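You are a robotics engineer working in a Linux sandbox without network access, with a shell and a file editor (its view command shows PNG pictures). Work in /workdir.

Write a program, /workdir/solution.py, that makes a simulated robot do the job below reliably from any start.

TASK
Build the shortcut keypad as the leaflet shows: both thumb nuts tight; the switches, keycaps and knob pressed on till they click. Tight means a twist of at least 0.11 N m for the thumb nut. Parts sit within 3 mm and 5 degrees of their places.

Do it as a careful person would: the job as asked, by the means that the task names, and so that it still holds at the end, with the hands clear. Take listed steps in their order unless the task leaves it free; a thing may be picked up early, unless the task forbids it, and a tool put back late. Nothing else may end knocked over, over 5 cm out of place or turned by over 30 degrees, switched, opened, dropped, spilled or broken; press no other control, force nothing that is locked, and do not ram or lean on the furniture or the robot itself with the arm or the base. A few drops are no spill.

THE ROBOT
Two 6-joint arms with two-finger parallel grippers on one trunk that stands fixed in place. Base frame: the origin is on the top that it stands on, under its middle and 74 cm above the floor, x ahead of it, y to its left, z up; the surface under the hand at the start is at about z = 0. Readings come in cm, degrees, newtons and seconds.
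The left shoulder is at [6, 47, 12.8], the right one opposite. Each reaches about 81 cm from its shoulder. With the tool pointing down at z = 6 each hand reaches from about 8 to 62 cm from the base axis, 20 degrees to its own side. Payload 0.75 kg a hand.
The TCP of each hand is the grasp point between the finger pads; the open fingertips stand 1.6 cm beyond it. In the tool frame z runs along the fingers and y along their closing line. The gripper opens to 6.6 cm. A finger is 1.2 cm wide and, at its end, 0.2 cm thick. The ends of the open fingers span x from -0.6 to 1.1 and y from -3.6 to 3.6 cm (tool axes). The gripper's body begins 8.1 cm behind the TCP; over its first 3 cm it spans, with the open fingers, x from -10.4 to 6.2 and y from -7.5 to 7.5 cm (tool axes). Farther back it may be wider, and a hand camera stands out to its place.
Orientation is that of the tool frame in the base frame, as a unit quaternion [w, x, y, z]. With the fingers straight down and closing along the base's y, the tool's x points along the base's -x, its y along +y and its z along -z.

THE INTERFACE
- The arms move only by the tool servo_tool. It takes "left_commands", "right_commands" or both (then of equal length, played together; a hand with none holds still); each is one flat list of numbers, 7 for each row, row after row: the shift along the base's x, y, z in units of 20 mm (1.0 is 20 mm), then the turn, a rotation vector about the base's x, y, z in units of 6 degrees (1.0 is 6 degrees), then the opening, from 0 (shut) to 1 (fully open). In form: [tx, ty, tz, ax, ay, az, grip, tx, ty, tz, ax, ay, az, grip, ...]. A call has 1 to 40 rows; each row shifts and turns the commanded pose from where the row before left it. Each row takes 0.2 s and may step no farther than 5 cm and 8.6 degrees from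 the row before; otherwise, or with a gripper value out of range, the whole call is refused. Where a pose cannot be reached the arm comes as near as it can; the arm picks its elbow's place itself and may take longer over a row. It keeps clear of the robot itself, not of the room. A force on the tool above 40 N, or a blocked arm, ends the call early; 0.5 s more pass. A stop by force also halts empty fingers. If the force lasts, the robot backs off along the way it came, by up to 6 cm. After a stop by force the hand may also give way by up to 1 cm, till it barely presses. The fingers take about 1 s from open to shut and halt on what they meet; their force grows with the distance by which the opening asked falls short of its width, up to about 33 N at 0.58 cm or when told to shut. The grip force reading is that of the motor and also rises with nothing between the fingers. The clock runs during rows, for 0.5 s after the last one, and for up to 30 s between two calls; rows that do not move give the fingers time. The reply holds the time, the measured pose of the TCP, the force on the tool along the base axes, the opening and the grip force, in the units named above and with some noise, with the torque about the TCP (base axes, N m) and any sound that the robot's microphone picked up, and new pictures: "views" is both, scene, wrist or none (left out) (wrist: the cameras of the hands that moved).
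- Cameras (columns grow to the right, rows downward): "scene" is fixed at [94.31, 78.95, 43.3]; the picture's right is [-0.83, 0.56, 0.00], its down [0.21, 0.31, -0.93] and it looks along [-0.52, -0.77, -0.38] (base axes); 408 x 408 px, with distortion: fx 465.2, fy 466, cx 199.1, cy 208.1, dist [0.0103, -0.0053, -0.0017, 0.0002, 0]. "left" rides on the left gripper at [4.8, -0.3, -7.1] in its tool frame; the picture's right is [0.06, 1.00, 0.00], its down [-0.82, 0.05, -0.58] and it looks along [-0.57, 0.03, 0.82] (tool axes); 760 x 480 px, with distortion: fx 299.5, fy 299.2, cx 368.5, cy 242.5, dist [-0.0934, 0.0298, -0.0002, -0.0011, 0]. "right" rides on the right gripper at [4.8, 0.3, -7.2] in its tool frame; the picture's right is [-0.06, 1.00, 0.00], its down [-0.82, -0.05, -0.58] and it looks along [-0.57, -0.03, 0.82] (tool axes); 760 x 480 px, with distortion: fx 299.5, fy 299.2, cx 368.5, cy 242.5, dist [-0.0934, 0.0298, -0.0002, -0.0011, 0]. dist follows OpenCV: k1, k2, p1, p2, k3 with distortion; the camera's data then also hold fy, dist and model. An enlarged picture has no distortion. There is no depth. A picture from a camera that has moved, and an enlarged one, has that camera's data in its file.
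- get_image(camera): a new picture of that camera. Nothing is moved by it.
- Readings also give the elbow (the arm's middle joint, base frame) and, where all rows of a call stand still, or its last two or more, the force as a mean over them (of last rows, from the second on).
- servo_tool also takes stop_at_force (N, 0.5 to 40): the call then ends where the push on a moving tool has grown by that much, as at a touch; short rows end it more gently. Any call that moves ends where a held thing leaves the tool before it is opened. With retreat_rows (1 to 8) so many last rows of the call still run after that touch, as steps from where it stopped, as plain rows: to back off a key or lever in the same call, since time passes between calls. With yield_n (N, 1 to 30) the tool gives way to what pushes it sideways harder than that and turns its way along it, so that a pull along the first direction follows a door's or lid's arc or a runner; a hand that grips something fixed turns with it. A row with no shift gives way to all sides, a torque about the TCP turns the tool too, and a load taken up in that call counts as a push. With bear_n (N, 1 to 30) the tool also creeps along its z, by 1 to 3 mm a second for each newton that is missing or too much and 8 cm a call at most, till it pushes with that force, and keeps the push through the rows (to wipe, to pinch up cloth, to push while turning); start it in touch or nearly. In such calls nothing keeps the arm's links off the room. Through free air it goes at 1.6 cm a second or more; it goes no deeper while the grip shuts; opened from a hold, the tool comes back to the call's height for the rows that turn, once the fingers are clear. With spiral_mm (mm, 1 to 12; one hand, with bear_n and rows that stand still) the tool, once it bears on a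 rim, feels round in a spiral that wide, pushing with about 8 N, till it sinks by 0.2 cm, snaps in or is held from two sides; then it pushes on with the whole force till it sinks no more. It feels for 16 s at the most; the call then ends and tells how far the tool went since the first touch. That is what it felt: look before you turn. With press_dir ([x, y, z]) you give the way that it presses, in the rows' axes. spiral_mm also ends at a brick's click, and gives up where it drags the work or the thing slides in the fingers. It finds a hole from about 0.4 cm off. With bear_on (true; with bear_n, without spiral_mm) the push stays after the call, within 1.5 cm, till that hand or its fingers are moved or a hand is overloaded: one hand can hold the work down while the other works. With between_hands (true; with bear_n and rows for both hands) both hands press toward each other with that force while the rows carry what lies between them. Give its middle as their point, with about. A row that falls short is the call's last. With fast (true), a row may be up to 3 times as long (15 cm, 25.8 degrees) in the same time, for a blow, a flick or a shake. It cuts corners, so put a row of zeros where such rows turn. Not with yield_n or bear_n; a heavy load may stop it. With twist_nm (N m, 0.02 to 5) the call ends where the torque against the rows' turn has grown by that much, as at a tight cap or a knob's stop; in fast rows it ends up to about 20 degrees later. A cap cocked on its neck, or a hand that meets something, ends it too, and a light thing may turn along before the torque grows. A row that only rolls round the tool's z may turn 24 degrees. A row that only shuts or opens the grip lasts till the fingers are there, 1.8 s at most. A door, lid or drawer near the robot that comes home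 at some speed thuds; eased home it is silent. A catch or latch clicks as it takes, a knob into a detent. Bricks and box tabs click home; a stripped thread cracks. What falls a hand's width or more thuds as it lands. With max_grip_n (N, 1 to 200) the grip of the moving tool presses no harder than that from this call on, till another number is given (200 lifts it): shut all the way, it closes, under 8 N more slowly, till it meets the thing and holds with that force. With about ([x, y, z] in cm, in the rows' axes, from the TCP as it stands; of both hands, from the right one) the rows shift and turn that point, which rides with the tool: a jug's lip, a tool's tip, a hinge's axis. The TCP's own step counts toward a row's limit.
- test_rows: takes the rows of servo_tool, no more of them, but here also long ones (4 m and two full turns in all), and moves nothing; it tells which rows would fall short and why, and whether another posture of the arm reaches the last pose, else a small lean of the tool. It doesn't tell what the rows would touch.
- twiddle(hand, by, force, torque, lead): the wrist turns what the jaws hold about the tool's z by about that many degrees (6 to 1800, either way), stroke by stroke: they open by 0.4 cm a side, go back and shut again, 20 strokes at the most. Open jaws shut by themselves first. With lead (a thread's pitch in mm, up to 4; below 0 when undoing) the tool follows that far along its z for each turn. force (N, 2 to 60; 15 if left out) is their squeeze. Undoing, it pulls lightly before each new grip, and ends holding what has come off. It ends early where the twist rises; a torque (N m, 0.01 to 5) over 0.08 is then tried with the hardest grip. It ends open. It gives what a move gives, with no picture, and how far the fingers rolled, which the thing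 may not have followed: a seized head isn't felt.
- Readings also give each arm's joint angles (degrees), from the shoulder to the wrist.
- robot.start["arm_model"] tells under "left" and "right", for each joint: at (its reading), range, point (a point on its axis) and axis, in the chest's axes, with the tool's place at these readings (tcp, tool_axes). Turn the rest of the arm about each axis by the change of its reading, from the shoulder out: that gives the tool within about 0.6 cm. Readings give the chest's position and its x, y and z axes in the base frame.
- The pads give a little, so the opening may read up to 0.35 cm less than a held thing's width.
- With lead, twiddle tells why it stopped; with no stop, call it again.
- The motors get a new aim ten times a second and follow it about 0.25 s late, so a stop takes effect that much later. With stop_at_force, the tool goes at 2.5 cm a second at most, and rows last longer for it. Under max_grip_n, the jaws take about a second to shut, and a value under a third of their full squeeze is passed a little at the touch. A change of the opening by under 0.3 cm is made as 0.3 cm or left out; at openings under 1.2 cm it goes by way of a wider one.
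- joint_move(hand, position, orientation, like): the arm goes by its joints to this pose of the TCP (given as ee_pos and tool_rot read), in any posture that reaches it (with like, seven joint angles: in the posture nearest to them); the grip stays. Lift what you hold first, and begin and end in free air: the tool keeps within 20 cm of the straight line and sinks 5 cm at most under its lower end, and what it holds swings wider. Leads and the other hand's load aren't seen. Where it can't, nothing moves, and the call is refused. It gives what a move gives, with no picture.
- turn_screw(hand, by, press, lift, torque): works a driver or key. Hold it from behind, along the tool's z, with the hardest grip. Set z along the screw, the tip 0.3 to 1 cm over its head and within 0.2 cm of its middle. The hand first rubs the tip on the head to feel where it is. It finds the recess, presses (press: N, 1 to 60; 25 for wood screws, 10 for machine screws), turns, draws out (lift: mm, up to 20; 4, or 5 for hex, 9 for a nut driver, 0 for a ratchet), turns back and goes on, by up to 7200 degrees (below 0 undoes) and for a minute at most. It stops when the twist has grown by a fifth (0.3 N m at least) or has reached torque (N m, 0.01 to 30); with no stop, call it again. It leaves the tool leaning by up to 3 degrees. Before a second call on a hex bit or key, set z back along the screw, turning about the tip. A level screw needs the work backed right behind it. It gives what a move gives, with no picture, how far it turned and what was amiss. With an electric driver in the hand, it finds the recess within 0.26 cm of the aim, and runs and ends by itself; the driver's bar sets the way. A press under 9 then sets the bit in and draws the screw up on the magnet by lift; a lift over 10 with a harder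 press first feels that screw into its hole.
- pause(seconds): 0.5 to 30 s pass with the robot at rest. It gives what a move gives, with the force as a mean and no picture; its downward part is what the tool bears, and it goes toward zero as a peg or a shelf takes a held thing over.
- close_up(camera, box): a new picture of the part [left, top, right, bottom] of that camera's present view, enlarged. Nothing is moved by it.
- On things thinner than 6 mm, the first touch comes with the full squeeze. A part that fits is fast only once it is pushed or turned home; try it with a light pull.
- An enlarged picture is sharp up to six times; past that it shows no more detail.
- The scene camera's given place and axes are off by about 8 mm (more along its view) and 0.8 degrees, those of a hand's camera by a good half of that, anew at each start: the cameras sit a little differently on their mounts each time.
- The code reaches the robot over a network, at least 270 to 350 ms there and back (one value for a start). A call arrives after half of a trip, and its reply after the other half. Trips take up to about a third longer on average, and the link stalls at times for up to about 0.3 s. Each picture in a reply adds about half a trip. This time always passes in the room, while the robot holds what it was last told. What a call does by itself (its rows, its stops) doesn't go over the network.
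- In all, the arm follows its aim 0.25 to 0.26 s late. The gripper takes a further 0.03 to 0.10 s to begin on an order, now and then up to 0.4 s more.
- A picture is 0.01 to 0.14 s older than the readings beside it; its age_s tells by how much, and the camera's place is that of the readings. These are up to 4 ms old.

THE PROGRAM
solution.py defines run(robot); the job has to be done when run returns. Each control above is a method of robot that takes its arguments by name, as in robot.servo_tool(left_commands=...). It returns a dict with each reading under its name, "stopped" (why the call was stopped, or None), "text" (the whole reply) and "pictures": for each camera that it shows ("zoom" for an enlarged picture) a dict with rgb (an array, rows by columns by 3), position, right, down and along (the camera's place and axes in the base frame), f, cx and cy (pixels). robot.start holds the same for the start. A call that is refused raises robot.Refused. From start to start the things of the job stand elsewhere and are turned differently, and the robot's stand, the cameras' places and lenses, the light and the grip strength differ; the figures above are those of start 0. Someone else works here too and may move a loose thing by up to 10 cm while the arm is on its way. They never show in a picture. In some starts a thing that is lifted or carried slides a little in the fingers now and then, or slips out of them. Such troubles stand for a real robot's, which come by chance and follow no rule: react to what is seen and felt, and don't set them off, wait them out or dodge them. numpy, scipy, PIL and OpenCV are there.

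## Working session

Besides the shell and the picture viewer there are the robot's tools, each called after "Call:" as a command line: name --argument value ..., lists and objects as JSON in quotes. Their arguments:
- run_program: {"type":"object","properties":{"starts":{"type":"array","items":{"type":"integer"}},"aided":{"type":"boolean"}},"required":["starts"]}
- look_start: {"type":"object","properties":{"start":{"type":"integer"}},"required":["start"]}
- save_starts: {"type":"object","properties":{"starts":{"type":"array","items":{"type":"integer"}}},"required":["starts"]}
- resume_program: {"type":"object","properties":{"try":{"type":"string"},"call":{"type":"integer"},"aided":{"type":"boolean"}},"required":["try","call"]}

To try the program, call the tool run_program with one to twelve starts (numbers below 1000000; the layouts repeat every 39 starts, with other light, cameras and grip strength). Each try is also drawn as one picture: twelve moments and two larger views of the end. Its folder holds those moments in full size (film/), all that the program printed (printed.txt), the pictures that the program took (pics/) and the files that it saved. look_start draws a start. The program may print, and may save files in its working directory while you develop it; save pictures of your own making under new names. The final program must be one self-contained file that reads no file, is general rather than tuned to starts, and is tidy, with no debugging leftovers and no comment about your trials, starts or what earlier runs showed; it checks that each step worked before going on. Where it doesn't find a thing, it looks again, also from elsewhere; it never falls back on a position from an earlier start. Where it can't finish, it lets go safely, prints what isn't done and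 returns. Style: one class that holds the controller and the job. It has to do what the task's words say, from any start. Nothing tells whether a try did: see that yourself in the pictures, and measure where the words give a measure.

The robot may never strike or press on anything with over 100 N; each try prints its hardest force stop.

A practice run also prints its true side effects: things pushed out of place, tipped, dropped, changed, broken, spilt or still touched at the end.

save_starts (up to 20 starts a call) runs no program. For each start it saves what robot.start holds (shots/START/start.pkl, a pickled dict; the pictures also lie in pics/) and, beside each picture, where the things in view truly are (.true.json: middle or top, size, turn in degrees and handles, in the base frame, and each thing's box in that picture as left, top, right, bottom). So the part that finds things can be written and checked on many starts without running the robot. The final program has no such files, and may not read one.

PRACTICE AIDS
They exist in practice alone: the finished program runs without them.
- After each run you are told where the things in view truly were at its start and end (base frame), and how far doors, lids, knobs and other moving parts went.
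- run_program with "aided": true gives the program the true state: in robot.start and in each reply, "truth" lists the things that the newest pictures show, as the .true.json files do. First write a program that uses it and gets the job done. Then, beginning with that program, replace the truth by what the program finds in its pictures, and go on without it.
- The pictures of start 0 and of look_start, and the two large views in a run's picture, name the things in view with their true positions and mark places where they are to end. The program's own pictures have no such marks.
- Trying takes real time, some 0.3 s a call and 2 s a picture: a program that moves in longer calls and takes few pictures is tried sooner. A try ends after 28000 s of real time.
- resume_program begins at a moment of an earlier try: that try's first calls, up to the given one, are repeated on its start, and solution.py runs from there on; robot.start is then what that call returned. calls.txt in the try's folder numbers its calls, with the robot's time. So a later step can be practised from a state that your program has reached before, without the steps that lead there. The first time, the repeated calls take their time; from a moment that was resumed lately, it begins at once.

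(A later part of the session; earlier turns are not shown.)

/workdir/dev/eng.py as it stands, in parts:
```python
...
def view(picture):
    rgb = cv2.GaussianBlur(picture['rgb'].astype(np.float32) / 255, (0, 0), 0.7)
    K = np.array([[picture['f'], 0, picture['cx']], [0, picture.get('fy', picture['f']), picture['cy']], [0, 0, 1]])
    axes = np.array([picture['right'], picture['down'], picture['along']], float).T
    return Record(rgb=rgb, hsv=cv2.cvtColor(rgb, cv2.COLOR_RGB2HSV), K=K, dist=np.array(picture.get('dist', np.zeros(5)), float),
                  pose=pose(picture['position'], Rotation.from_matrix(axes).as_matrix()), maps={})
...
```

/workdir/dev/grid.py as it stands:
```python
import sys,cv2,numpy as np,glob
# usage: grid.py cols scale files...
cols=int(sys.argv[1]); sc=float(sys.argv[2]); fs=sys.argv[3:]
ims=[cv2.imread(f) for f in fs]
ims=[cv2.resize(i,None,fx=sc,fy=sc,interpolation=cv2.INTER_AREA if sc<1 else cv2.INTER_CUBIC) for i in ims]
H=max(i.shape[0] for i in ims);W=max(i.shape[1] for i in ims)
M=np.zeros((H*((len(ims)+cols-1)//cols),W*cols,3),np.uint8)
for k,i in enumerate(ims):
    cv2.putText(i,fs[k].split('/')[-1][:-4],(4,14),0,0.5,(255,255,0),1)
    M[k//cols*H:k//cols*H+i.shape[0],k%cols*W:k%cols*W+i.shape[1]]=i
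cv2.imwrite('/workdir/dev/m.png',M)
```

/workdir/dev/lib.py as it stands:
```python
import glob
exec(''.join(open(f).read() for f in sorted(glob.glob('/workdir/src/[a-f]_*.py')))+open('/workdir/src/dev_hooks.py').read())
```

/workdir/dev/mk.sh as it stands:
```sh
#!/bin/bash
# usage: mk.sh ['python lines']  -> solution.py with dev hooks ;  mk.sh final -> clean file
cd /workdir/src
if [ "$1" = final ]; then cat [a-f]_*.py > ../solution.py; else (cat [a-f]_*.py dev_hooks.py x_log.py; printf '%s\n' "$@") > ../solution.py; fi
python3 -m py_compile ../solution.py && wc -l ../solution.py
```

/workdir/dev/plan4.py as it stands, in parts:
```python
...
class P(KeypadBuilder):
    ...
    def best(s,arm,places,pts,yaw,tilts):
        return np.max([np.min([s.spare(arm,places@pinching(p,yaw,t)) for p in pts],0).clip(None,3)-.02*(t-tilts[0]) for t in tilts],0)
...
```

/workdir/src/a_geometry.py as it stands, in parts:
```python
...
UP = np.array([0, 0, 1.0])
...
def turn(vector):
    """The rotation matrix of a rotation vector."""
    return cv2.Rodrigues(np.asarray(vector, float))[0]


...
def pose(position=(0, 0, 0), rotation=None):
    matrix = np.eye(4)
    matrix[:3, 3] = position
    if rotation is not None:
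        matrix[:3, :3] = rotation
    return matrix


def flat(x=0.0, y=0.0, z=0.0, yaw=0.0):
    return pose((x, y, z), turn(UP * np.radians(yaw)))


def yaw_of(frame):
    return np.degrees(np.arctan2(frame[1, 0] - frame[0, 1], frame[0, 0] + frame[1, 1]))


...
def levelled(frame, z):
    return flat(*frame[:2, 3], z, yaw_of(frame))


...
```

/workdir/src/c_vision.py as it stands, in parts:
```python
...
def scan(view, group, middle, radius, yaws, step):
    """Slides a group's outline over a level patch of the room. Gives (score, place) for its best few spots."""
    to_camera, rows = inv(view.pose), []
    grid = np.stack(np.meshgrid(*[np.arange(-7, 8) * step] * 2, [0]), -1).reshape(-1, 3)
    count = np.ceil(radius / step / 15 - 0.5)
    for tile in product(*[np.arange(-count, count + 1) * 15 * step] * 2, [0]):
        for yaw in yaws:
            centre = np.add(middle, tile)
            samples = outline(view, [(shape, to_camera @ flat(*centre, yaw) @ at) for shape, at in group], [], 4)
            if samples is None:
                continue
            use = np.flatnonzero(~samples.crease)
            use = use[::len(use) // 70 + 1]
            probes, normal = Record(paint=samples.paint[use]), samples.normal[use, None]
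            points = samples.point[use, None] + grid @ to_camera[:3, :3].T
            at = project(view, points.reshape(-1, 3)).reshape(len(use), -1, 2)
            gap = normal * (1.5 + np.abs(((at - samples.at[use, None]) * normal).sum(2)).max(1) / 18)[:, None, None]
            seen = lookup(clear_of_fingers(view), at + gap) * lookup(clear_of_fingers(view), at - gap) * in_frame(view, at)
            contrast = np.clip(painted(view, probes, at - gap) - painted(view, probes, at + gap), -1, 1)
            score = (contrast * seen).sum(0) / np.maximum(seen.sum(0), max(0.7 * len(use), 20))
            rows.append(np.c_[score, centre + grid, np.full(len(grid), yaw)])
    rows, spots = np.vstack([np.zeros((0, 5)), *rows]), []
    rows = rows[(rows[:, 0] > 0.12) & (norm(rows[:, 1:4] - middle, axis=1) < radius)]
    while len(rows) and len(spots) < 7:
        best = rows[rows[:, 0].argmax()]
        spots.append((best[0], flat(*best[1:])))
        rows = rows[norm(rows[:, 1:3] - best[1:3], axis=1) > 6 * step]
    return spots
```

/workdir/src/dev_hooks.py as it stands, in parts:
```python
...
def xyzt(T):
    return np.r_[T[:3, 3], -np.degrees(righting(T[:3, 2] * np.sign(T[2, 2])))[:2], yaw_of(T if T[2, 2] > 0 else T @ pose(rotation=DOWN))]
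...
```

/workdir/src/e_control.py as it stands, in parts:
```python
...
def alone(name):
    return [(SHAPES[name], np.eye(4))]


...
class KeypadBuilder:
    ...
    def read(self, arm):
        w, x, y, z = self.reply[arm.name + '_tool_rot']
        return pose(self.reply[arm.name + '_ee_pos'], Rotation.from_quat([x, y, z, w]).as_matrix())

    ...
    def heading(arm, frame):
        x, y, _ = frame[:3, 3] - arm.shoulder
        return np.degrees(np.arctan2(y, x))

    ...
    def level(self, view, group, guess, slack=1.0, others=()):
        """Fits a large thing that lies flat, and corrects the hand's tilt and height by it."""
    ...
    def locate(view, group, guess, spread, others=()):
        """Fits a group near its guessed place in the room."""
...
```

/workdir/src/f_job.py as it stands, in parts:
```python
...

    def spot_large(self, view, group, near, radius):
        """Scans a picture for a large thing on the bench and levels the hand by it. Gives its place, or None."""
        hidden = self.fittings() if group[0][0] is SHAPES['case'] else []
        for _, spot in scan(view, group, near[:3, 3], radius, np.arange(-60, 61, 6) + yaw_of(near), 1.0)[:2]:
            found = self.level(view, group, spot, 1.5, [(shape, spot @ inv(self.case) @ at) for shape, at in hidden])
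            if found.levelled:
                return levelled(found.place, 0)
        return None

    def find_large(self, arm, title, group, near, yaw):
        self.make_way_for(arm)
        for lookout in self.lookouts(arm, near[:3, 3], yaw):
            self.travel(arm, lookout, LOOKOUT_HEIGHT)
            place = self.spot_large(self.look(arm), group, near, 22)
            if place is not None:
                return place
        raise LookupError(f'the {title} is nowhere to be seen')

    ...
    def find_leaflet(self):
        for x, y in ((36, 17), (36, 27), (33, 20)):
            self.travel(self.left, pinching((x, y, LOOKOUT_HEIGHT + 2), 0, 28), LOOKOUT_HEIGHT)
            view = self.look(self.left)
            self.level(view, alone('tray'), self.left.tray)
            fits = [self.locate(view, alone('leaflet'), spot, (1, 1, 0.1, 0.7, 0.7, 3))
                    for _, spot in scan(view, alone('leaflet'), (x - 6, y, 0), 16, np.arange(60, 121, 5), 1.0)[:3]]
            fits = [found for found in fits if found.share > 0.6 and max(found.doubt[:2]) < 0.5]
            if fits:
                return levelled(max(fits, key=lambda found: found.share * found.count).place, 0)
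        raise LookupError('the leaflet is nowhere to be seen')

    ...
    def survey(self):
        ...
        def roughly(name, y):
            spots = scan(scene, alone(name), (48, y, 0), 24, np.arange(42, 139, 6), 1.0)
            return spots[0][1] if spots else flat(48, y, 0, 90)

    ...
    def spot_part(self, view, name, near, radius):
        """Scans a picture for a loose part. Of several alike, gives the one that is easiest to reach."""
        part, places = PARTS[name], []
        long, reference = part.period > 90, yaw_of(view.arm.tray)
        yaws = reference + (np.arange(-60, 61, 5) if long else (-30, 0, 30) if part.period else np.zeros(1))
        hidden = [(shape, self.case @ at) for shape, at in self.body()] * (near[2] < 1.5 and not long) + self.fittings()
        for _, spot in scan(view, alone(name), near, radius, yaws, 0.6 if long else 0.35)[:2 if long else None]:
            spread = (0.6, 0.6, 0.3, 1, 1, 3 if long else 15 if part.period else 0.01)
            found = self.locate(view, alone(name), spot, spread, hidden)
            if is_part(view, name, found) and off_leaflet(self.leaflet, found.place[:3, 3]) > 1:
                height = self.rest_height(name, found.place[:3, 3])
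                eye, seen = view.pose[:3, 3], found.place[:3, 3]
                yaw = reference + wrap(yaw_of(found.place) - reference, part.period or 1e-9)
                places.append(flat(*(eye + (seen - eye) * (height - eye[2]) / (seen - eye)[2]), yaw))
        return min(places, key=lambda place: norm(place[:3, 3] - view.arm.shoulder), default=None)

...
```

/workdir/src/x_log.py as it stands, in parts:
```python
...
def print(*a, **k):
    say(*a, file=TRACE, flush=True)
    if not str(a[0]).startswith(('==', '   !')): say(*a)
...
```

```bash
cd /workdir; for d in runs/025*; do echo $d; grep -v "> mv\|find_large\|survey" $d/trace.txt | sed 's/from \[[^]]*\]//' | cut -c13-170; done
```

```text
runs/025_start0
   . fit tray [49.64 -20.67 -0.50 -5.59 -1.33 100.03]  share 0.97 n 155 true [49.6, -19.4, 0.7] 103.0 0 d [0.04 -1.27]
   .   level [49.25 -19.02 -0.00 -0.00 -0.00 100.03] twist [5.34 -2.13 -0.00] lift 0.87
  square_up right
   . fit tray [49.42 -19.77 -0.03 -0.35 0.12 101.53]  share 1.00 n 123 true [49.6, -19.4, 0.7] 103.0 0 d [-0.18 -0.37]
   .   level [49.46 -19.66 0.00 -0.00 0.00 101.53] twist [5.55 -2.44 0.01] lift 0.85
   . fit tray [54.35 34.23 -0.25 2.46 -2.22 96.74]  share 0.97 n 179 true [53.8, 33.6, 0.6] 100.0 0 d [0.55 0.63]
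   .   level [53.72 33.53 -0.00 0.00 -0.00 96.74] twist [-3.00 1.42 -0.00] lift 0.32
  square_up left
   . fit tray [53.27 32.79 -0.05 -0.03 0.07 96.08]  share 1.00 n 79 true [53.8, 33.6, 0.6] 100.0 0 d [-0.53 -0.81]
   .   level [53.29 32.80 0.00 -0.00 0.00 96.08] twist [-2.95 1.37 -0.00] lift 0.36
   . fit tray [52.93 32.99 -0.12 0.17 -0.24 100.20]  share 0.75 n 43 true [53.8, 33.6, 0.6] 100.0 0 d [-0.87 -0.61]
   .   level [52.85 32.94 0.00 0.00 -0.00 100.20] twist [-3.24 1.44 3.38] lift 0.59
   . fit leaflet [30.44 30.87 0.01 0.51 -0.54 91.55]  share 0.91 n 112 true [22.0, 9.6, 13.3] 92.0 0 d [-0.63 0.02]
   . fit leaflet [30.67 23.22 0.00 0.01 0.00 91.64]  share 0.70 n 73 true [22.0, 9.6, 13.3] 92.0 0 d [-0.38 -7.65]
   . fit leaflet [30.94 13.52 0.00 0.01 0.00 91.65]  share 0.65 n 54 true [22.0, 9.6, 13.3] 92.0 0 d [-0.10 -17.35]
  find_leaflet -> [30.44 30.87 0.00 -0.00 -0.00 91.55]
   . fit case [48.66 6.97 0.44 0.05 0.11 63.89]  share 0.94 n 308 true [48.9, 7.2, 1.6] 65.0 0 d [-0.24 -0.23]
   .   level [48.69 6.95 -0.00 0.00 0.00 63.89] twist [-3.22 1.32 3.37] lift 0.14
end t 43.7
u 10
runs/025_start1
   . fit tray [45.88 -28.73 -0.20 -2.54 0.31 90.91]  share 0.89 n 140 true [45.9, -27.9, 0.7] 90.0 0 d [-0.02 -0.83]
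   .   level [45.97 -27.99 0.00 -0.00 0.00 90.91] twist [2.00 -1.59 -0.00] lift 0.43
  square_up right
   . fit tray [45.69 -27.75 -0.04 0.04 0.13 91.12]  share 1.00 n 109 true [45.9, -27.9, 0.7] 90.0 0 d [-0.21 0.15]
   .   level [45.73 -27.76 0.00 0.00 0.00 91.12] twist [1.90 -1.68 0.00] lift 0.44
   . fit tray [47.85 12.98 0.80 -2.36 0.18 93.02]  share 0.71 n 92 true [48.0, 24.0, 0.6] 93.0 0 d [-0.15 -11.02]
   .   level [47.90 13.62 0.00 -0.00 0.00 93.02] twist [2.15 0.99 0.00] lift -0.37
  square_up left
   . fit tray [47.98 13.39 -0.41 -1.00 1.26 92.83]  share 0.41 n 38 true [48.0, 24.0, 0.6] 93.0 0 d [-0.02 -10.61]
   . fit tray [47.82 13.65 -0.42 -0.14 1.28 92.49]  share 0.44 n 55 true [48.0, 24.0, 0.6] 93.0 0 d [-0.18 -10.35]
   . fit leaflet [24.25 14.64 -0.00 -0.02 0.00 89.28]  share 0.82 n 56 true [16.0, 0.8, 13.3] 90.0 0 d [-1.67 -7.04]
   . fit leaflet [24.35 22.74 -0.00 0.01 -0.01 89.26]  share 1.00 n 87 true [16.0, 0.8, 13.3] 90.0 0 d [-1.57 1.07]
   . fit leaflet [24.11 3.60 0.00 -0.02 0.01 89.27]  share 0.76 n 35 true [16.0, 0.8, 13.3] 90.0 0 d [-1.81 -18.08]
  find_leaflet -> [24.35 22.74 0.00 -0.00 -0.00 89.26]
   . fit case [31.00 -10.88 -0.03 0.61 -0.30 145.10]  share 0.06 n 55 true [43.8, -1.9, 1.6] 89.0 0 d [-12.80 -8.98]
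   . fit case [44.12 -10.16 -0.01 -0.27 -0.69 87.55]  share 0.48 n 148 true [43.8, -1.9, 1.6] 89.0 0 d [0.32 -8.26]
   . fit case [44.37 -2.41 0.19 -0.36 -1.30 87.61]  share 0.96 n 311 true [43.8, -1.9, 1.6] 89.0 0 d [0.57 -0.51]
   .   level [44.02 -2.32 0.00 -0.00 -0.00 87.61] twist [3.15 -1.20 -1.35] lift 0.40
end t 52.6
u 12
runs/025_start12
   . fit tray [53.09 -21.85 0.03 0.18 -1.05 89.87]  share 0.98 n 120 true [52.6, -22.1, 0.7] 94.0 0 d [0.49 0.25]
   .   level [52.79 -21.90 0.00 0.00 -0.00 89.87] twist [0.32 1.01 -0.00] lift 0.02
  square_up right
   . fit tray [53.17 -22.97 0.06 -0.10 -0.17 90.11]  share 1.00 n 88 true [52.6, -22.1, 0.7] 94.0 0 d [0.57 -0.87]
   .   level [53.12 -22.94 0.00 -0.00 -0.00 90.11] twist [0.49 1.13 0.00] lift -0.01
   . fit tray [50.85 28.48 0.06 -1.14 -0.68 84.30]  share 1.00 n 172 true [50.7, 28.9, 0.6] 82.0 0 d [0.15 -0.42]
   .   level [50.66 28.80 0.00 -0.00 -0.00 84.30] twist [0.74 1.11 -0.00] lift -0.11
  square_up left
   . fit tray [50.83 29.20 -0.01 0.05 0.05 84.32]  share 1.00 n 78 true [50.7, 28.9, 0.6] 82.0 0 d [0.13 0.30]
   .   level [50.85 29.19 0.00 0.00 0.00 84.32] twist [0.71 1.04 0.00] lift -0.11
   . fit tray [50.64 28.54 0.06 0.22 -0.07 82.36]  share 0.99 n 103 true [50.7, 28.9, 0.6] 82.0 0 d [-0.06 -0.36]
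   .   level [50.62 28.47 0.00 0.00 -0.00 82.36] twist [0.51 0.93 -1.77] lift -0.11
   . fit leaflet [25.23 22.82 -0.00 0.21 -0.07 104.08]  share 1.00 n 79 true [21.2, 0.4, 13.3] 104.0 0 d [-0.22 -0.30]
   . fit leaflet [27.05 15.58 -0.00 0.00 -0.00 104.14]  share 0.71 n 48 true [21.2, 0.4, 13.3] 104.0 0 d [1.63 -7.55]
   . fit leaflet [23.62 29.17 -0.00 -0.02 -0.00 104.15]  share 0.63 n 60 true [21.2, 0.4, 13.3] 104.0 0 d [-1.80 6.05]
  find_leaflet -> [25.23 22.82 0.00 -0.00 -0.00 104.08]
   . fit case [52.34 2.03 0.09 -0.60 -0.34 89.38]  share 0.93 n 256 true [52.4, 2.5, 1.6] 90.0 0 d [-0.06 -0.47]
   .   level [52.24 2.19 -0.00 -0.00 -0.00 89.38] twist [0.77 1.57 -1.77] lift -0.00
end t 44.2
u 10
runs/025_start16
   . fit tray [52.10 -35.81 -0.00 0.40 -0.22 101.76]  share 0.90 n 155 true [52.0, -35.9, 0.7] 100.0 0 d [0.10 0.09]
   .   level [52.04 -35.92 0.00 0.00 -0.00 101.76] twist [-0.33 0.32 0.00] lift -0.01
  square_up right
   . fit tray [51.87 -35.42 0.01 -0.09 -0.25 101.65]  share 0.98 n 111 true [52.0, -35.9, 0.7] 100.0 0 d [-0.13 0.48]
   .   level [51.80 -35.39 0.00 -0.00 -0.00 101.65] twist [-0.17 0.53 0.00] lift 0.02
   . fit tray [51.24 17.50 0.44 -4.56 0.06 92.45]  share 1.00 n 173 true [51.5, 19.0, 0.6] 90.0 0 d [-0.26 -1.50]
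   .   level [51.25 18.71 0.00 -0.00 0.00 92.45] twist [3.82 2.49 -0.00] lift -0.61
  square_up left
   . fit tray [51.82 19.33 -0.03 0.13 0.08 93.63]  share 1.00 n 102 true [51.5, 19.0, 0.6] 90.0 0 d [0.32 0.33]
   .   level [51.84 19.30 0.00 0.00 0.00 93.63] twist [3.76 2.36 0.00] lift -0.60
   . fit tray [51.25 18.53 -0.08 0.47 -0.68 89.47]  share 0.96 n 136 true [51.5, 19.0, 0.6] 90.0 0 d [-0.25 -0.47]
   .   level [51.03 18.37 0.00 0.00 -0.00 89.47] twist [2.94 2.49 -3.34] lift -0.34
   . fit leaflet [37.11 8.06 -0.00 0.03 0.06 76.70]  share 1.00 n 72 true [23.5, -9.7, 13.3] 77.0 0 d [-0.61 -0.46]
   . fit leaflet [35.65 1.89 0.00 0.02 -0.00 76.72]  share 0.43 n 30 true [23.5, -9.7, 13.3] 77.0 0 d [-2.07 -6.64]
   . fit leaflet [27.53 9.66 0.00 -0.00 0.03 70.43]  share 0.20 n 13 true [23.5, -9.7, 13.3] 77.0 0 d [-12.10 2.80]
  find_leaflet -> [37.11 8.06 0.00 -0.00 -0.00 76.70]
   . fit case [49.42 -8.13 -0.18 0.18 0.06 101.42]  share 0.93 n 275 true [49.5, -8.0, 1.6] 102.0 0 d [-0.08 -0.13]
   .   level [49.43 -8.18 0.00 0.00 0.00 101.42] twist [-0.35 0.59 -2.34] lift 0.23
end t 47.1
u 9
runs/025_start35
   . fit tray [52.49 -32.29 0.21 0.80 0.05 82.99]  share 1.00 n 125 true [52.3, -32.6, 0.7] 85.0 0 d [0.19 0.31]
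   .   level [52.51 -32.52 0.00 0.00 0.00 82.99] twist [-0.79 0.11 -0.00] lift -0.14
  square_up right
   . fit tray [52.62 -33.11 0.05 -0.07 -0.13 82.79]  share 1.00 n 93 true [52.3, -32.6, 0.7] 85.0 0 d [0.32 -0.51]
   .   level [52.58 -33.09 0.00 -0.00 -0.00 82.79] twist [-0.70 0.22 0.00] lift -0.16
   . fit tray [50.73 18.46 0.08 -2.30 1.19 89.73]  share 0.97 n 167 true [50.5, 18.7, 0.6] 94.0 0 d [0.23 -0.24]
   .   level [51.05 19.09 0.00 -0.00 0.00 89.73] twist [2.55 0.45 -0.00] lift -0.33
  square_up left
   . fit tray [50.40 18.18 -0.02 -0.41 0.08 90.69]  share 1.00 n 108 true [50.5, 18.7, 0.6] 94.0 0 d [-0.10 -0.52]
   .   level [50.42 18.28 0.00 -0.00 0.00 90.69] twist [2.92 0.63 -0.00] lift -0.30
   . fit tray [50.11 18.53 -0.08 -1.75 0.83 94.56]  share 0.96 n 148 true [50.5, 18.7, 0.6] 94.0 0 d [-0.39 -0.17]
   .   level [50.37 19.09 0.00 -0.00 0.00 94.56] twist [4.77 1.19 4.19] lift -0.47
   . fit leaflet [23.53 23.56 -0.01 -0.07 -0.02 106.42]  share 0.68 n 52 true [22.1, -5.7, 13.3] 106.0 0 d [-1.89 6.39]
   . fit leaflet [21.51 30.45 -0.00 0.20 0.04 106.29]  share 0.57 n 53 true [22.1, -5.7, 13.3] 106.0 0 d [-3.96 13.29]
   . fit leaflet [25.40 17.24 0.00 0.15 0.01 106.31]  share 1.00 n 67 true [22.1, -5.7, 13.3] 106.0 0 d [-0.06 0.07]
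  find_leaflet -> [25.40 17.24 0.00 -0.00 -0.00 106.31]
   . fit case [50.47 -7.62 0.02 0.72 0.57 62.28]  share 0.96 n 296 true [50.5, -7.9, 1.6] 62.0 0 d [-0.03 0.28]
   .   level [50.63 -7.83 0.00 0.00 0.00 62.28] twist [-1.61 0.16 2.34] lift -0.05
end t 47.5
u 10
runs/025_start4
   . fit tray [52.50 -35.32 -0.27 -2.15 -1.81 106.09]  share 0.88 n 142 true [52.1, -35.0, 0.7] 107.0 0 d [0.40 -0.32]
   .   level [51.98 -34.70 0.00 -0.00 -0.00 106.09] twist [2.59 1.08 0.00] lift 0.34
  square_up right
   . fit tray [51.99 -35.20 0.01 -0.41 -0.11 106.65]  share 1.00 n 139 true [52.1, -35.0, 0.7] 107.0 0 d [-0.11 -0.20]
   .   level [51.95 -35.08 0.00 -0.00 -0.00 106.65] twist [3.02 1.07 0.00] lift 0.34
   . fit tray [50.51 18.57 0.32 -2.20 2.76 92.32]  share 1.00 n 178 true [51.3, 18.8, 0.6] 92.0 0 d [-0.79 -0.23]
   .   level [51.26 19.17 0.00 -0.00 0.00 92.32] twist [3.34 -1.14 -0.00] lift -0.29
  square_up left
   . fit tray [51.42 19.25 0.02 -0.12 -0.08 93.12]  share 1.00 n 114 true [51.3, 18.8, 0.6] 92.0 0 d [0.12 0.45]
   .   level [51.40 19.28 0.00 -0.00 -0.00 93.12] twist [3.40 -1.01 -0.00] lift -0.29
   . fit tray [51.30 19.39 0.46 0.39 -0.57 91.77]  share 0.95 n 124 true [51.3, 18.8, 0.6] 92.0 0 d [-0.00 0.59]
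   .   level [51.12 19.27 -0.00 0.00 -0.00 91.77] twist [2.72 -0.88 -0.70] lift -0.59
   . fit leaflet [34.37 14.41 0.00 0.01 -0.01 82.16]  share 0.99 n 91 true [22.0, -5.5, 13.3] 82.0 0 d [-0.06 0.42]
   . fit leaflet [32.67 2.05 0.00 0.01 -0.01 82.16]  share 0.54 n 35 true [22.0, -5.5, 13.3] 82.0 0 d [-1.76 -11.93]
   . fit leaflet [35.16 20.15 0.00 0.01 -0.00 82.16]  share 0.50 n 55 true [22.0, -5.5, 13.3] 82.0 0 d [0.73 6.16]
  find_leaflet -> [34.37 14.41 0.00 -0.00 -0.00 82.16]
   . fit case [48.73 -5.04 0.51 0.89 -0.64 76.48]  share 0.98 n 254 true [48.7, -5.9, 1.6] 76.0 0 d [0.03 0.86]
   .   level [48.55 -5.29 0.00 0.00 -0.00 76.48] twist [2.71 2.12 1.40] lift 0.05
end t 47.4
u 10
```

```bash
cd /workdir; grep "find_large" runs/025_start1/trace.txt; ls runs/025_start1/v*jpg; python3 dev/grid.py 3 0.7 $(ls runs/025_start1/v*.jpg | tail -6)
```

```text
   3   12.1   find_large right tray .. [45.00 -25.00 0.00 -0.00 -0.00 90.00] -90.00 -> [45.97 -27.99 0.00 -0.00 -0.00 90.91]
   8   28.3   find_large left tray .. [48.00 26.00 0.00 -0.00 -0.00 96.00] 90.00 -> [47.90 13.62 0.00 -0.00 -0.00 93.02]
  17   52.6   find_large right case .. [43.00 0.00 0.00 -0.00 -0.00 90.00] 70.00 -> [44.02 -2.32 0.00 -0.00 -0.00 87.61]
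runs/025_start1/v0003.jpg
runs/025_start1/v0005.jpg
runs/025_start1/v0008.jpg
runs/025_start1/v0010.jpg
runs/025_start1/v0012.jpg
runs/025_start1/v0015.jpg
runs/025_start1/v0017.jpg
```

View /workdir/dev/m.png

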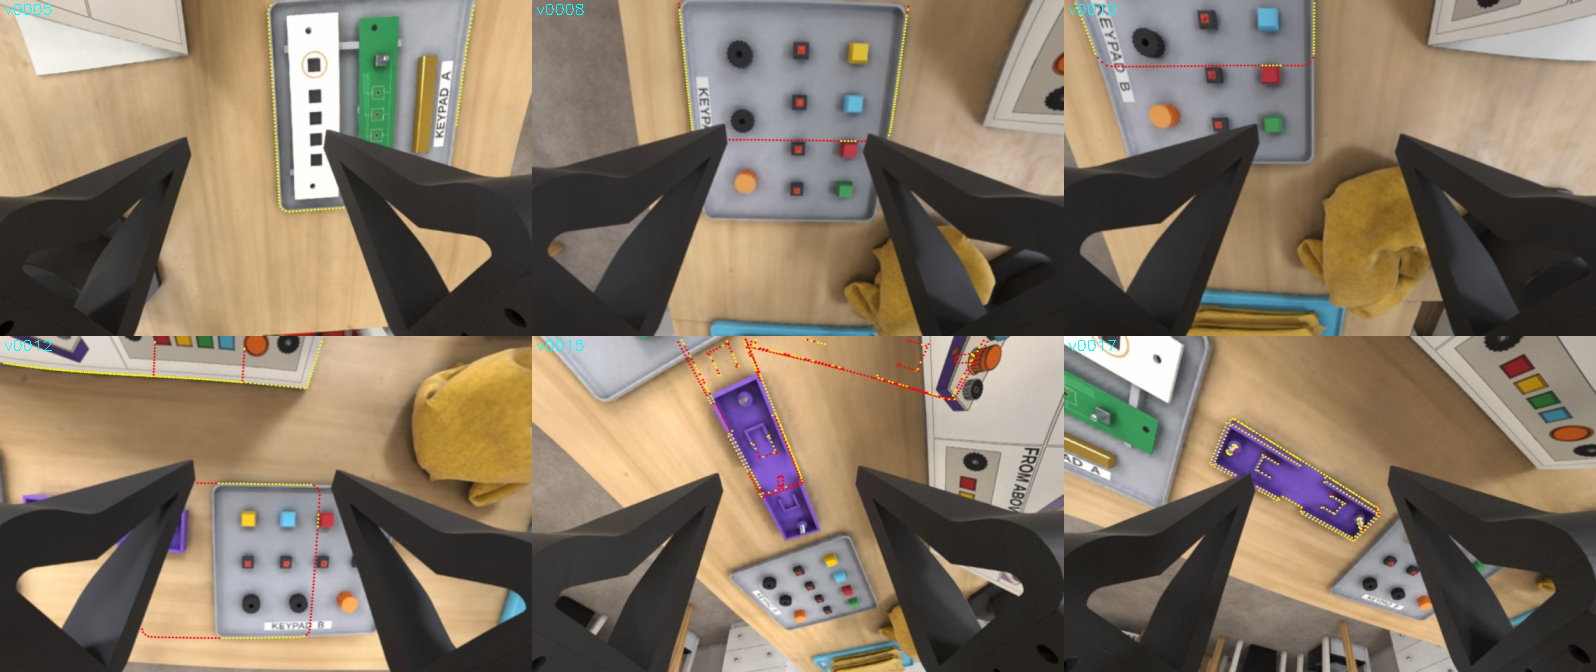

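```bash
cd /workdir; cat >> dev/lib.py <<'E'
import json
def rv(run, n):
    """view n of a run"""
    vs = sorted(glob.glob(f'/workdir/runs/{run}/v*.pkl')); ps = [p for p in sorted(glob.glob(f'/workdir/runs/{run}/pics/*.png'), key=lambda p: int(os.path.basename(p).split('_')[0])) if not os.path.basename(p).startswith('000_')]
    i = vs.index(f'/workdir/runs/{run}/v{n:04d}.pkl'); v = Record(**pickle.load(open(vs[i], 'rb')))
    v.rgb = cv2.GaussianBlur(cv2.imread(ps[i - len(vs)])[..., ::-1].astype(np.float32) / 255, (0, 0), 0.7); v.hsv = cv2.cvtColor(v.rgb, cv2.COLOR_RGB2HSV); v.maps = {}
    return v
def views(run): return [int(p[-8:-4]) for p in sorted(glob.glob(f'/workdir/runs/{run}/v*.pkl'))]
E
cd dev; cat > s2.py <<'E'
from lib import *
v=rv('025_start1',15); v.pose=pose(v.reading[:3,3]+v.arm.lift*UP, turn(flat(yaw=KeypadBuilder.heading(v.arm,v.reading))[:3,:3]@v.arm.twist)@v.reading[:3,:3])@inv(v.arm.eye)
for s,p in scan(v,alone('case'),np.array([43,0,0]),22,np.arange(-60,61,6)+90,1.0): print(round(s,2),xyzt(p))
print(scan(v,alone('case'),np.array([44,-2,0]),3,[84,87,90],1.0))
v=rv('025_start1',8); v.pose=v.reading@inv(v.arm.eye)
for s,p in scan(v,alone('tray'),np.array([48,26,0]),22,np.arange(-60,61,6)+96,1.0): print(round(s,2),xyzt(p))
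E
python3 s2.py
```

```text
0.79 [ 31. -11.   0.  -0.  -0. 144.]
0.78 [ 44. -10.   0.  -0.  -0.  90.]
0.66 [44. -2.  0. -0. -0. 90.]
0.53 [ 45. -16.   0.  -0.  -0.  96.]
0.48 [45.  4.  0. -0. -0. 84.]
0.37 [ 39. -18.   0.  -0.  -0.  54.]
0.32 [ 25. -10.   0.  -0.  -0. 114.]
[(np.float64(0.8172462582588196), array([[ 0.05, -1.  ,  0.  , 45.  ],
       [ 1.  ,  0.05,  0.  , -2.  ],
       [ 0.  ,  0.  ,  1.  ,  0.  ],
       [ 0.  ,  0.  ,  0.  ,  1.  ]]))]
0.47 [48. 13.  0. -0. -0. 96.]
0.47 [47. 23.  0. -0. -0. 96.]
0.36 [47.  7.  0. -0. -0. 84.]
0.27 [40. 23.  0. -0. -0. 90.]
0.26 [53. 24.  0. -0. -0. 90.]
0.23 [42. 43.  0. -0. -0. 84.]
0.22 [29. 15.  0. -0. -0. 90.]
```

```bash
cd /workdir; cat > dev/ed.py <<'E'
class Ed:
    def __init__(s, name): s.p = '/workdir/src/' + name; s.s = open(s.p).read()
    def rep(s, a, b, n=1):
        assert s.s.count(a) >= 1 and (n == 0 or s.s.count(a) == n), (s.s.count(a), a); s.s = s.s.replace(a, b); return s
    def span(s, a, b, new):
        i = s.s.index(a); j = s.s.index(b, i + 1); s.s = s.s[:i] + new + s.s[j:]; return s
    def save(s): open(s.p, 'w').write(s.s)
E
cd dev; python3 - <<'E'
from ed import Ed
e=Ed('f_job.py')
e.span("    def spot_large","    def find_large",'''    def best_match(self, view, group, spots, spread):
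        """Of some scanned spots, the place where the picture confirms most of a large thing, or None."""
        fits = [self.locate(view, group, spot, spread) for spot in spots[:5]]
        fits = [found for found in fits if found.share > 0.72 and max(found.doubt[:2]) < 0.5]
        return levelled(max(fits, key=lambda found: found.share * found.count).place, 0) if fits else None

    def spot_large(self, view, group, near, radius):
        """Scans a picture for a large thing on the bench and levels the hand by it. Gives its place, or None."""
        spots = scan(view, group, near[:3, 3], radius, np.arange(-60, 61, 6) + yaw_of(near), 1.0)
        place = self.best_match(view, group, spots, (1.5, 1.5, 0.7, 3, 3, 6))
        if place is not None:
            found = self.level(view, group, place, 1.5)
            return levelled(found.place, 0) if found.levelled else None
        return None

''')
e.span("            fits = [self.locate(view, alone('leaflet')","        raise LookupError('the leaflet",'''            spots = scan(view, alone('leaflet'), (x - 6, y, 0), 16, np.arange(60, 121, 5), 1.0)
            place = self.best_match(view, alone('leaflet'), spots, (1, 1, 0.1, 0.7, 0.7, 3))
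            if place is not None:
                return place
''')
e.rep("return spots[0][1] if spots","return spots[0] if spots")
e.rep("for _, spot in scan(view, alone(name), near, radius, yaws, 0.6 if long else 0.35)[:2 if long else None]:","for spot in scan(view, alone(name), near, radius, yaws, 0.6 if long else 0.35):")
e.rep("""                places.append(flat(*(eye + (seen - eye) * (height - eye[2]) / (seen - eye)[2]), yaw))
        return min(places, key=lambda place: norm(place[:3, 3] - view.arm.shoulder), default=None)""",
"""                place = flat(*(eye + (seen - eye) * (height - eye[2]) / (seen - eye)[2]), yaw)
                alike = name in ('switch', 'nut')
                places.append((norm(place[:3, 3] - view.arm.shoulder) if alike else -found.share * found.count, place))
        return min(places, key=lambda option: option[0])[1] if places else None""")
e.save()
e=Ed('c_vision.py')
e.rep("Gives (score, place) for its best few spots.","Gives the few places that suit it best.").rep("spots.append((best[0], flat(*best[1:])))","spots.append(flat(*best[1:]))").save()
E
./mk.sh 'STOP_AFTER=3'
```

```text
1572 ../solution.py
```

Call:
run_program --starts '[0,1,4,12]' --aided true

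```text
start 0: the program ran to its end; ended at 501 s after 223 calls; force stops 0; side effects: none; picture: runs/026_start0/film.png
truly, at the start (base frame, cm): keypad case middle [48.9, 7.2, 1.6], turned 65.0 degrees; brass weight middle [56.2, -17.9, 0.9], turned 103.0 degrees; keypad board middle [50.3, -19.2, 2.0], turned 103.0 degrees; switch plate middle [43.3, -20.8, 1.5], turned 103.0 degrees; thumb nut middle [60.2, 27.7, 1.1], turned 100.0 degrees; thumb nut middle [59.0, 34.1, 1.1], turned 100.0 degrees; key switch middle [54.4, 26.1, 1.2], turned 100.0 degrees; key switch middle [53.4, 31.0, 1.2], turned 100.0 degrees; key switch middle [52.5, 35.9, 1.2], turned 100.0 degrees; key switch middle [51.6, 40.9, 1.2], turned 100.0 degrees; red keycap middle [46.8, 34.9, 1.0], turned 100.0 degrees; yellow keycap middle [48.7, 25.0, 1.0], turned 100.0 degrees; green keycap middle [45.9, 39.8, 1.0], turned 100.0 degrees; blue keycap middle [47.7, 30.0, 1.0], turned 100.0 degrees; volume knob middle [57.7, 41.0, 1.3], turned 100.0 degrees; leaflet middle [22.0, 9.6, 13.3], turned 92.0 degrees
truly, at the end (base frame, cm): keypad case middle [39.8, 4.1, 1.6], turned 86.0 degrees; keypad board middle [39.8, 4.0, 2.3], turned 85.0 degrees; switch plate middle [39.8, 4.1, 2.0], turned 85.0 degrees; thumb nut middle [60.2, 27.7, 1.1], turned 100.0 degrees; thumb nut middle [59.0, 34.1, 1.1], turned 100.0 degrees; key switch middle [54.4, 26.1, 1.2], turned 100.0 degrees; key switch middle [53.4, 31.0, 1.2], turned 100.0 degrees; key switch middle [52.5, 35.9, 1.2], turned 100.0 degrees; key switch middle [51.6, 40.9, 1.2], turned 100.0 degrees; red keycap middle [46.8, 34.9, 1.0], turned 100.0 degrees; yellow keycap middle [48.7, 25.0, 1.0], turned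 100.0 degrees; green keycap middle [45.9, 39.8, 1.0], turned 100.0 degrees; blue keycap middle [47.7, 30.0, 1.0], turned 100.0 degrees; volume knob middle [57.7, 41.0, 1.3], turned 100.0 degrees; leaflet middle [22.0, 9.6, 13.3], turned 92.0 degrees; keypad switch tray middle [53.8, 33.6, 0.6], turned 100.0 degrees
mounted 3 cpu 28

start 1: the program ran to its end; ended at 249 s after 109 calls; force stops 0; side effects: none; picture: runs/026_start1/film.png
truly, at the start (base frame, cm): keypad case middle [43.8, -1.9, 1.6], turned 89.0 degrees; brass weight middle [52.7, -28.0, 0.9], turned 90.0 degrees; keypad board middle [46.7, -27.9, 2.0], turned 90.0 degrees; switch plate middle [39.5, -27.9, 1.5], turned 90.0 degrees; thumb nut middle [53.6, 17.3, 1.1], turned 93.0 degrees; thumb nut middle [53.2, 23.8, 1.1], turned 93.0 degrees; key switch middle [47.7, 16.4, 1.2], turned 93.0 degrees; key switch middle [47.4, 21.4, 1.2], turned 93.0 degrees; key switch middle [47.1, 26.4, 1.2], turned 93.0 degrees; key switch middle [46.8, 31.4, 1.2], turned 93.0 degrees; red keycap middle [41.3, 26.1, 1.0], turned 93.0 degrees; yellow keycap middle [41.9, 16.1, 1.0], turned 93.0 degrees; green keycap middle [41.0, 31.0, 1.0], turned 93.0 degrees; blue keycap middle [41.6, 21.1, 1.0], turned 93.0 degrees; volume knob middle [52.8, 30.8, 1.3], turned 93.0 degrees; leaflet middle [16.0, 0.8, 13.3], turned 90.0 degrees
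truly, at the end (base frame, cm): keypad case middle [43.8, -1.9, 1.6], turned 88.0 degrees; keypad board middle [43.8, -1.9, 2.3], turned 88.0 degrees; switch plate middle [43.8, -2.0, 2.0], turned 88.0 degrees; thumb nut middle [53.6, 17.3, 1.1], turned 93.0 degrees; thumb nut middle [53.2, 23.8, 1.1], turned 93.0 degrees; key switch middle [47.7, 16.4, 1.2], turned 93.0 degrees; key switch middle [47.4, 21.4, 1.2], turned 93.0 degrees; key switch middle [47.1, 26.4, 1.2], turned 93.0 degrees; key switch middle [46.8, 31.4, 1.2], turned 93.0 degrees; red keycap middle [41.3, 26.1, 1.0], turned 93.0 degrees; yellow keycap middle [41.9, 16.1, 1.0], turned 93.0 degrees; green keycap middle [41.0, 31.0, 1.0], turned 93.0 degrees; blue keycap middle [41.6, 21.1, 1.0], turned 93.0 degrees; volume knob middle [52.8, 30.8, 1.3], turned 93.0 degrees; keypad switch tray middle [48.0, 24.0, 0.6], turned 93.0 degrees; yellow t-shirt middle [27.9, 45.2, 3.1], its own corners (two of the hem, then the upper outer ends) [[24.5, 48.0, 0.2], [30.3, 46.9, 0.1], [36.5, 48.4, 0.1], [23.1, 41.5, 0.1]], the middle of its top edge [33.5, 43.6, 2.2], 20% lying open
mounted 3 cpu 21

start 4: the program ran to its end; ended at 232 s after 95 calls; force stops 0; side effects: none; picture: runs/026_start4/film.png
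truly, at the start (base frame, cm): keypad case middle [48.7, -5.9, 1.6], turned 76.0 degrees; brass weight middle [58.6, -33.0, 0.9], turned 107.0 degrees; keypad board middle [52.8, -34.7, 2.0], turned 107.0 degrees; switch plate middle [46.0, -36.8, 1.5], turned 107.0 degrees; thumb nut middle [56.7, 12.0, 1.1], turned 92.0 degrees; thumb nut middle [56.5, 18.5, 1.1], turned 92.0 degrees; key switch middle [50.7, 11.3, 1.2], turned 92.0 degrees; key switch middle [50.6, 16.3, 1.2], turned 92.0 degrees; key switch middle [50.4, 21.3, 1.2], turned 92.0 degrees; key switch middle [50.3, 26.3, 1.2], turned 92.0 degrees; red keycap middle [44.6, 21.1, 1.0], turned 92.0 degrees; yellow keycap middle [44.9, 11.1, 1.0], turned 92.0 degrees; green keycap middle [44.5, 26.1, 1.0], turned 92.0 degrees; blue keycap middle [44.8, 16.1, 1.0], turned 92.0 degrees; volume knob middle [56.3, 25.5, 1.3], turned 92.0 degrees; leaflet middle [22.0, -5.5, 13.3], turned 82.0 degrees
truly, at the end (base frame, cm): keypad case middle [48.7, -5.9, 1.6], turned 76.0 degrees; keypad board middle [48.7, -5.9, 2.3], turned 75.0 degrees; switch plate middle [45.9, -36.8, 1.5], turned 106.0 degrees; thumb nut middle [56.7, 12.0, 1.1], turned 92.0 degrees; thumb nut middle [56.5, 18.5, 1.1], turned 92.0 degrees; key switch middle [50.7, 11.3, 1.2], turned 92.0 degrees; key switch middle [50.6, 16.3, 1.2], turned 92.0 degrees; key switch middle [50.4, 21.3, 1.2], turned 92.0 degrees; key switch middle [50.3, 26.3, 1.2], turned 92.0 degrees; red keycap middle [44.6, 21.1, 1.0], turned 92.0 degrees; yellow keycap middle [44.9, 11.1, 1.0], turned 92.0 degrees; green keycap middle [44.5, 26.1, 1.0], turned 92.0 degrees; blue keycap middle [44.8, 16.1, 1.0], turned 92.0 degrees; volume knob middle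 [56.3, 25.5, 1.3], turned 92.0 degrees; keypad board tray middle [52.1, -35.0, 0.7], turned 107.0 degrees; yellow t-shirt middle [32.9, 40.2, 3.1], its own corners (two of the hem, then the upper outer ends) [[29.5, 43.0, 0.2], [35.3, 41.9, 0.1], [41.5, 43.4, 0.1], [28.1, 36.5, 0.1]], the middle of its top edge [38.5, 38.6, 2.2], 20% lying open
Setback with the switch plate: the right hand was stopped (stopped in row 6 (right hand): the held thing left the tool; the commanded pose is now the measured one).
Traceback (most recent call last):
  File "solution.py", line 1472, in run
    try: experiment(Spy(robot))
         ~~~~~~~~~~^^^^^^^^^^^^
  File "solution.py", line 1568, in experiment
    try: b.build()
         ~~~~~~~^^
  File "solution.py", line 1404, in build
    self.mount(*step)
    ~~~~~~~~~~^^^^^^^
  File "solution.py", line 1560, in mount1
    save_state(b, 'before %s %d' % (step[0], len(b.mounted))); mount(b, *step)
                                                               ~~~~~^^^^^^^^^^
  File "solution.py", line 1391, in mount
    self.lay_in(name)
    ~~~~~~~~~~~^^^^^^
  File "solution.py", line 1506, in g
    try: r = f(b, *a, **k)
             ~^^^^^^^^^^^^
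  File "solution.py", line 1227, in lay_in
    place = self.find_part(arm, name)
  File "solution.py", line 1506, in g
    try: r = f(b, *a, **k)
             ~^^^^^^^^^^^^
  File "solution.py", line 930, in find_part
    place = self.spot_part(view, name, np.array(middle), 22 if stray is None else 15)
  File "solution.py", line 1506, in g
    try: r = f(b, *a, **k)
             ~^^^^^^^^^^^^
  File "solution.py", line 900, in spot_part
    hidden = [(shape, self.case @ at) for shape, at in self.body()] * (near[2] < 1.5 and not long) + self.fittings()
             ~~~~~~~~~~~~~~~~~~~~~~~~~~~~~~~~~~~~~~~~~~~~~~~~~~~~~~~^~~~~~~~~~~~~~~~~~~~~~~~~~~~~~
TypeError: can't multiply sequence by non-int of type 'numpy.bool'

start 12: the program ran to its end; ended at 350 s after 154 calls; force stops 0; side effects: none; picture: runs/026_start12/film.png
truly, at the start (base frame, cm): keypad case middle [52.4, 2.5, 1.6], turned 90.0 degrees; brass weight middle [59.3, -21.6, 0.9], turned 94.0 degrees; keypad board middle [53.3, -22.1, 2.0], turned 94.0 degrees; switch plate middle [46.2, -22.6, 1.5], turned 94.0 degrees; thumb nut middle [55.0, 21.2, 1.1], turned 82.0 degrees; thumb nut middle [55.8, 27.7, 1.1], turned 82.0 degrees; key switch middle [49.0, 21.5, 1.2], turned 82.0 degrees; key switch middle [49.6, 26.5, 1.2], turned 82.0 degrees; key switch middle [50.3, 31.4, 1.2], turned 82.0 degrees; key switch middle [50.9, 36.4, 1.2], turned 82.0 degrees; red keycap middle [44.5, 32.2, 1.0], turned 82.0 degrees; yellow keycap middle [43.2, 22.3, 1.0], turned 82.0 degrees; green keycap middle [45.2, 37.2, 1.0], turned 82.0 degrees; blue keycap middle [43.9, 27.2, 1.0], turned 82.0 degrees; volume knob middle [56.8, 34.6, 1.3], turned 82.0 degrees; leaflet middle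 [21.2, 0.4, 13.3], turned 104.0 degrees
truly, at the end (base frame, cm): keypad case middle [38.5, 0.7, 1.6], turned 104.0 degrees; keypad board middle [38.5, 0.7, 2.3], turned 103.0 degrees; switch plate middle [38.6, 0.7, 2.0], turned 103.0 degrees; thumb nut middle [55.0, 21.2, 1.1], turned 82.0 degrees; thumb nut middle [55.8, 27.7, 1.1], turned 82.0 degrees; key switch middle [49.0, 21.5, 1.2], turned 82.0 degrees; key switch middle [49.6, 26.5, 1.2], turned 82.0 degrees; key switch middle [50.3, 31.4, 1.2], turned 82.0 degrees; key switch middle [50.9, 36.4, 1.2], turned 82.0 degrees; red keycap middle [44.5, 32.2, 1.0], turned 82.0 degrees; yellow keycap middle [43.2, 22.3, 1.0], turned 82.0 degrees; green keycap middle [45.2, 37.2, 1.0], turned 82.0 degrees; blue keycap middle [43.9, 27.2, 1.0], turned 82.0 degrees; volume knob middle [56.8, 34.6, 1.3], turned 82.0 degrees; leaflet middle [21.2, 0.4, 13.3], turned 104.0 degrees; keypad switch tray middle [50.7, 28.9, 0.6], turned 82.0 degrees
mounted 3 cpu 27
```

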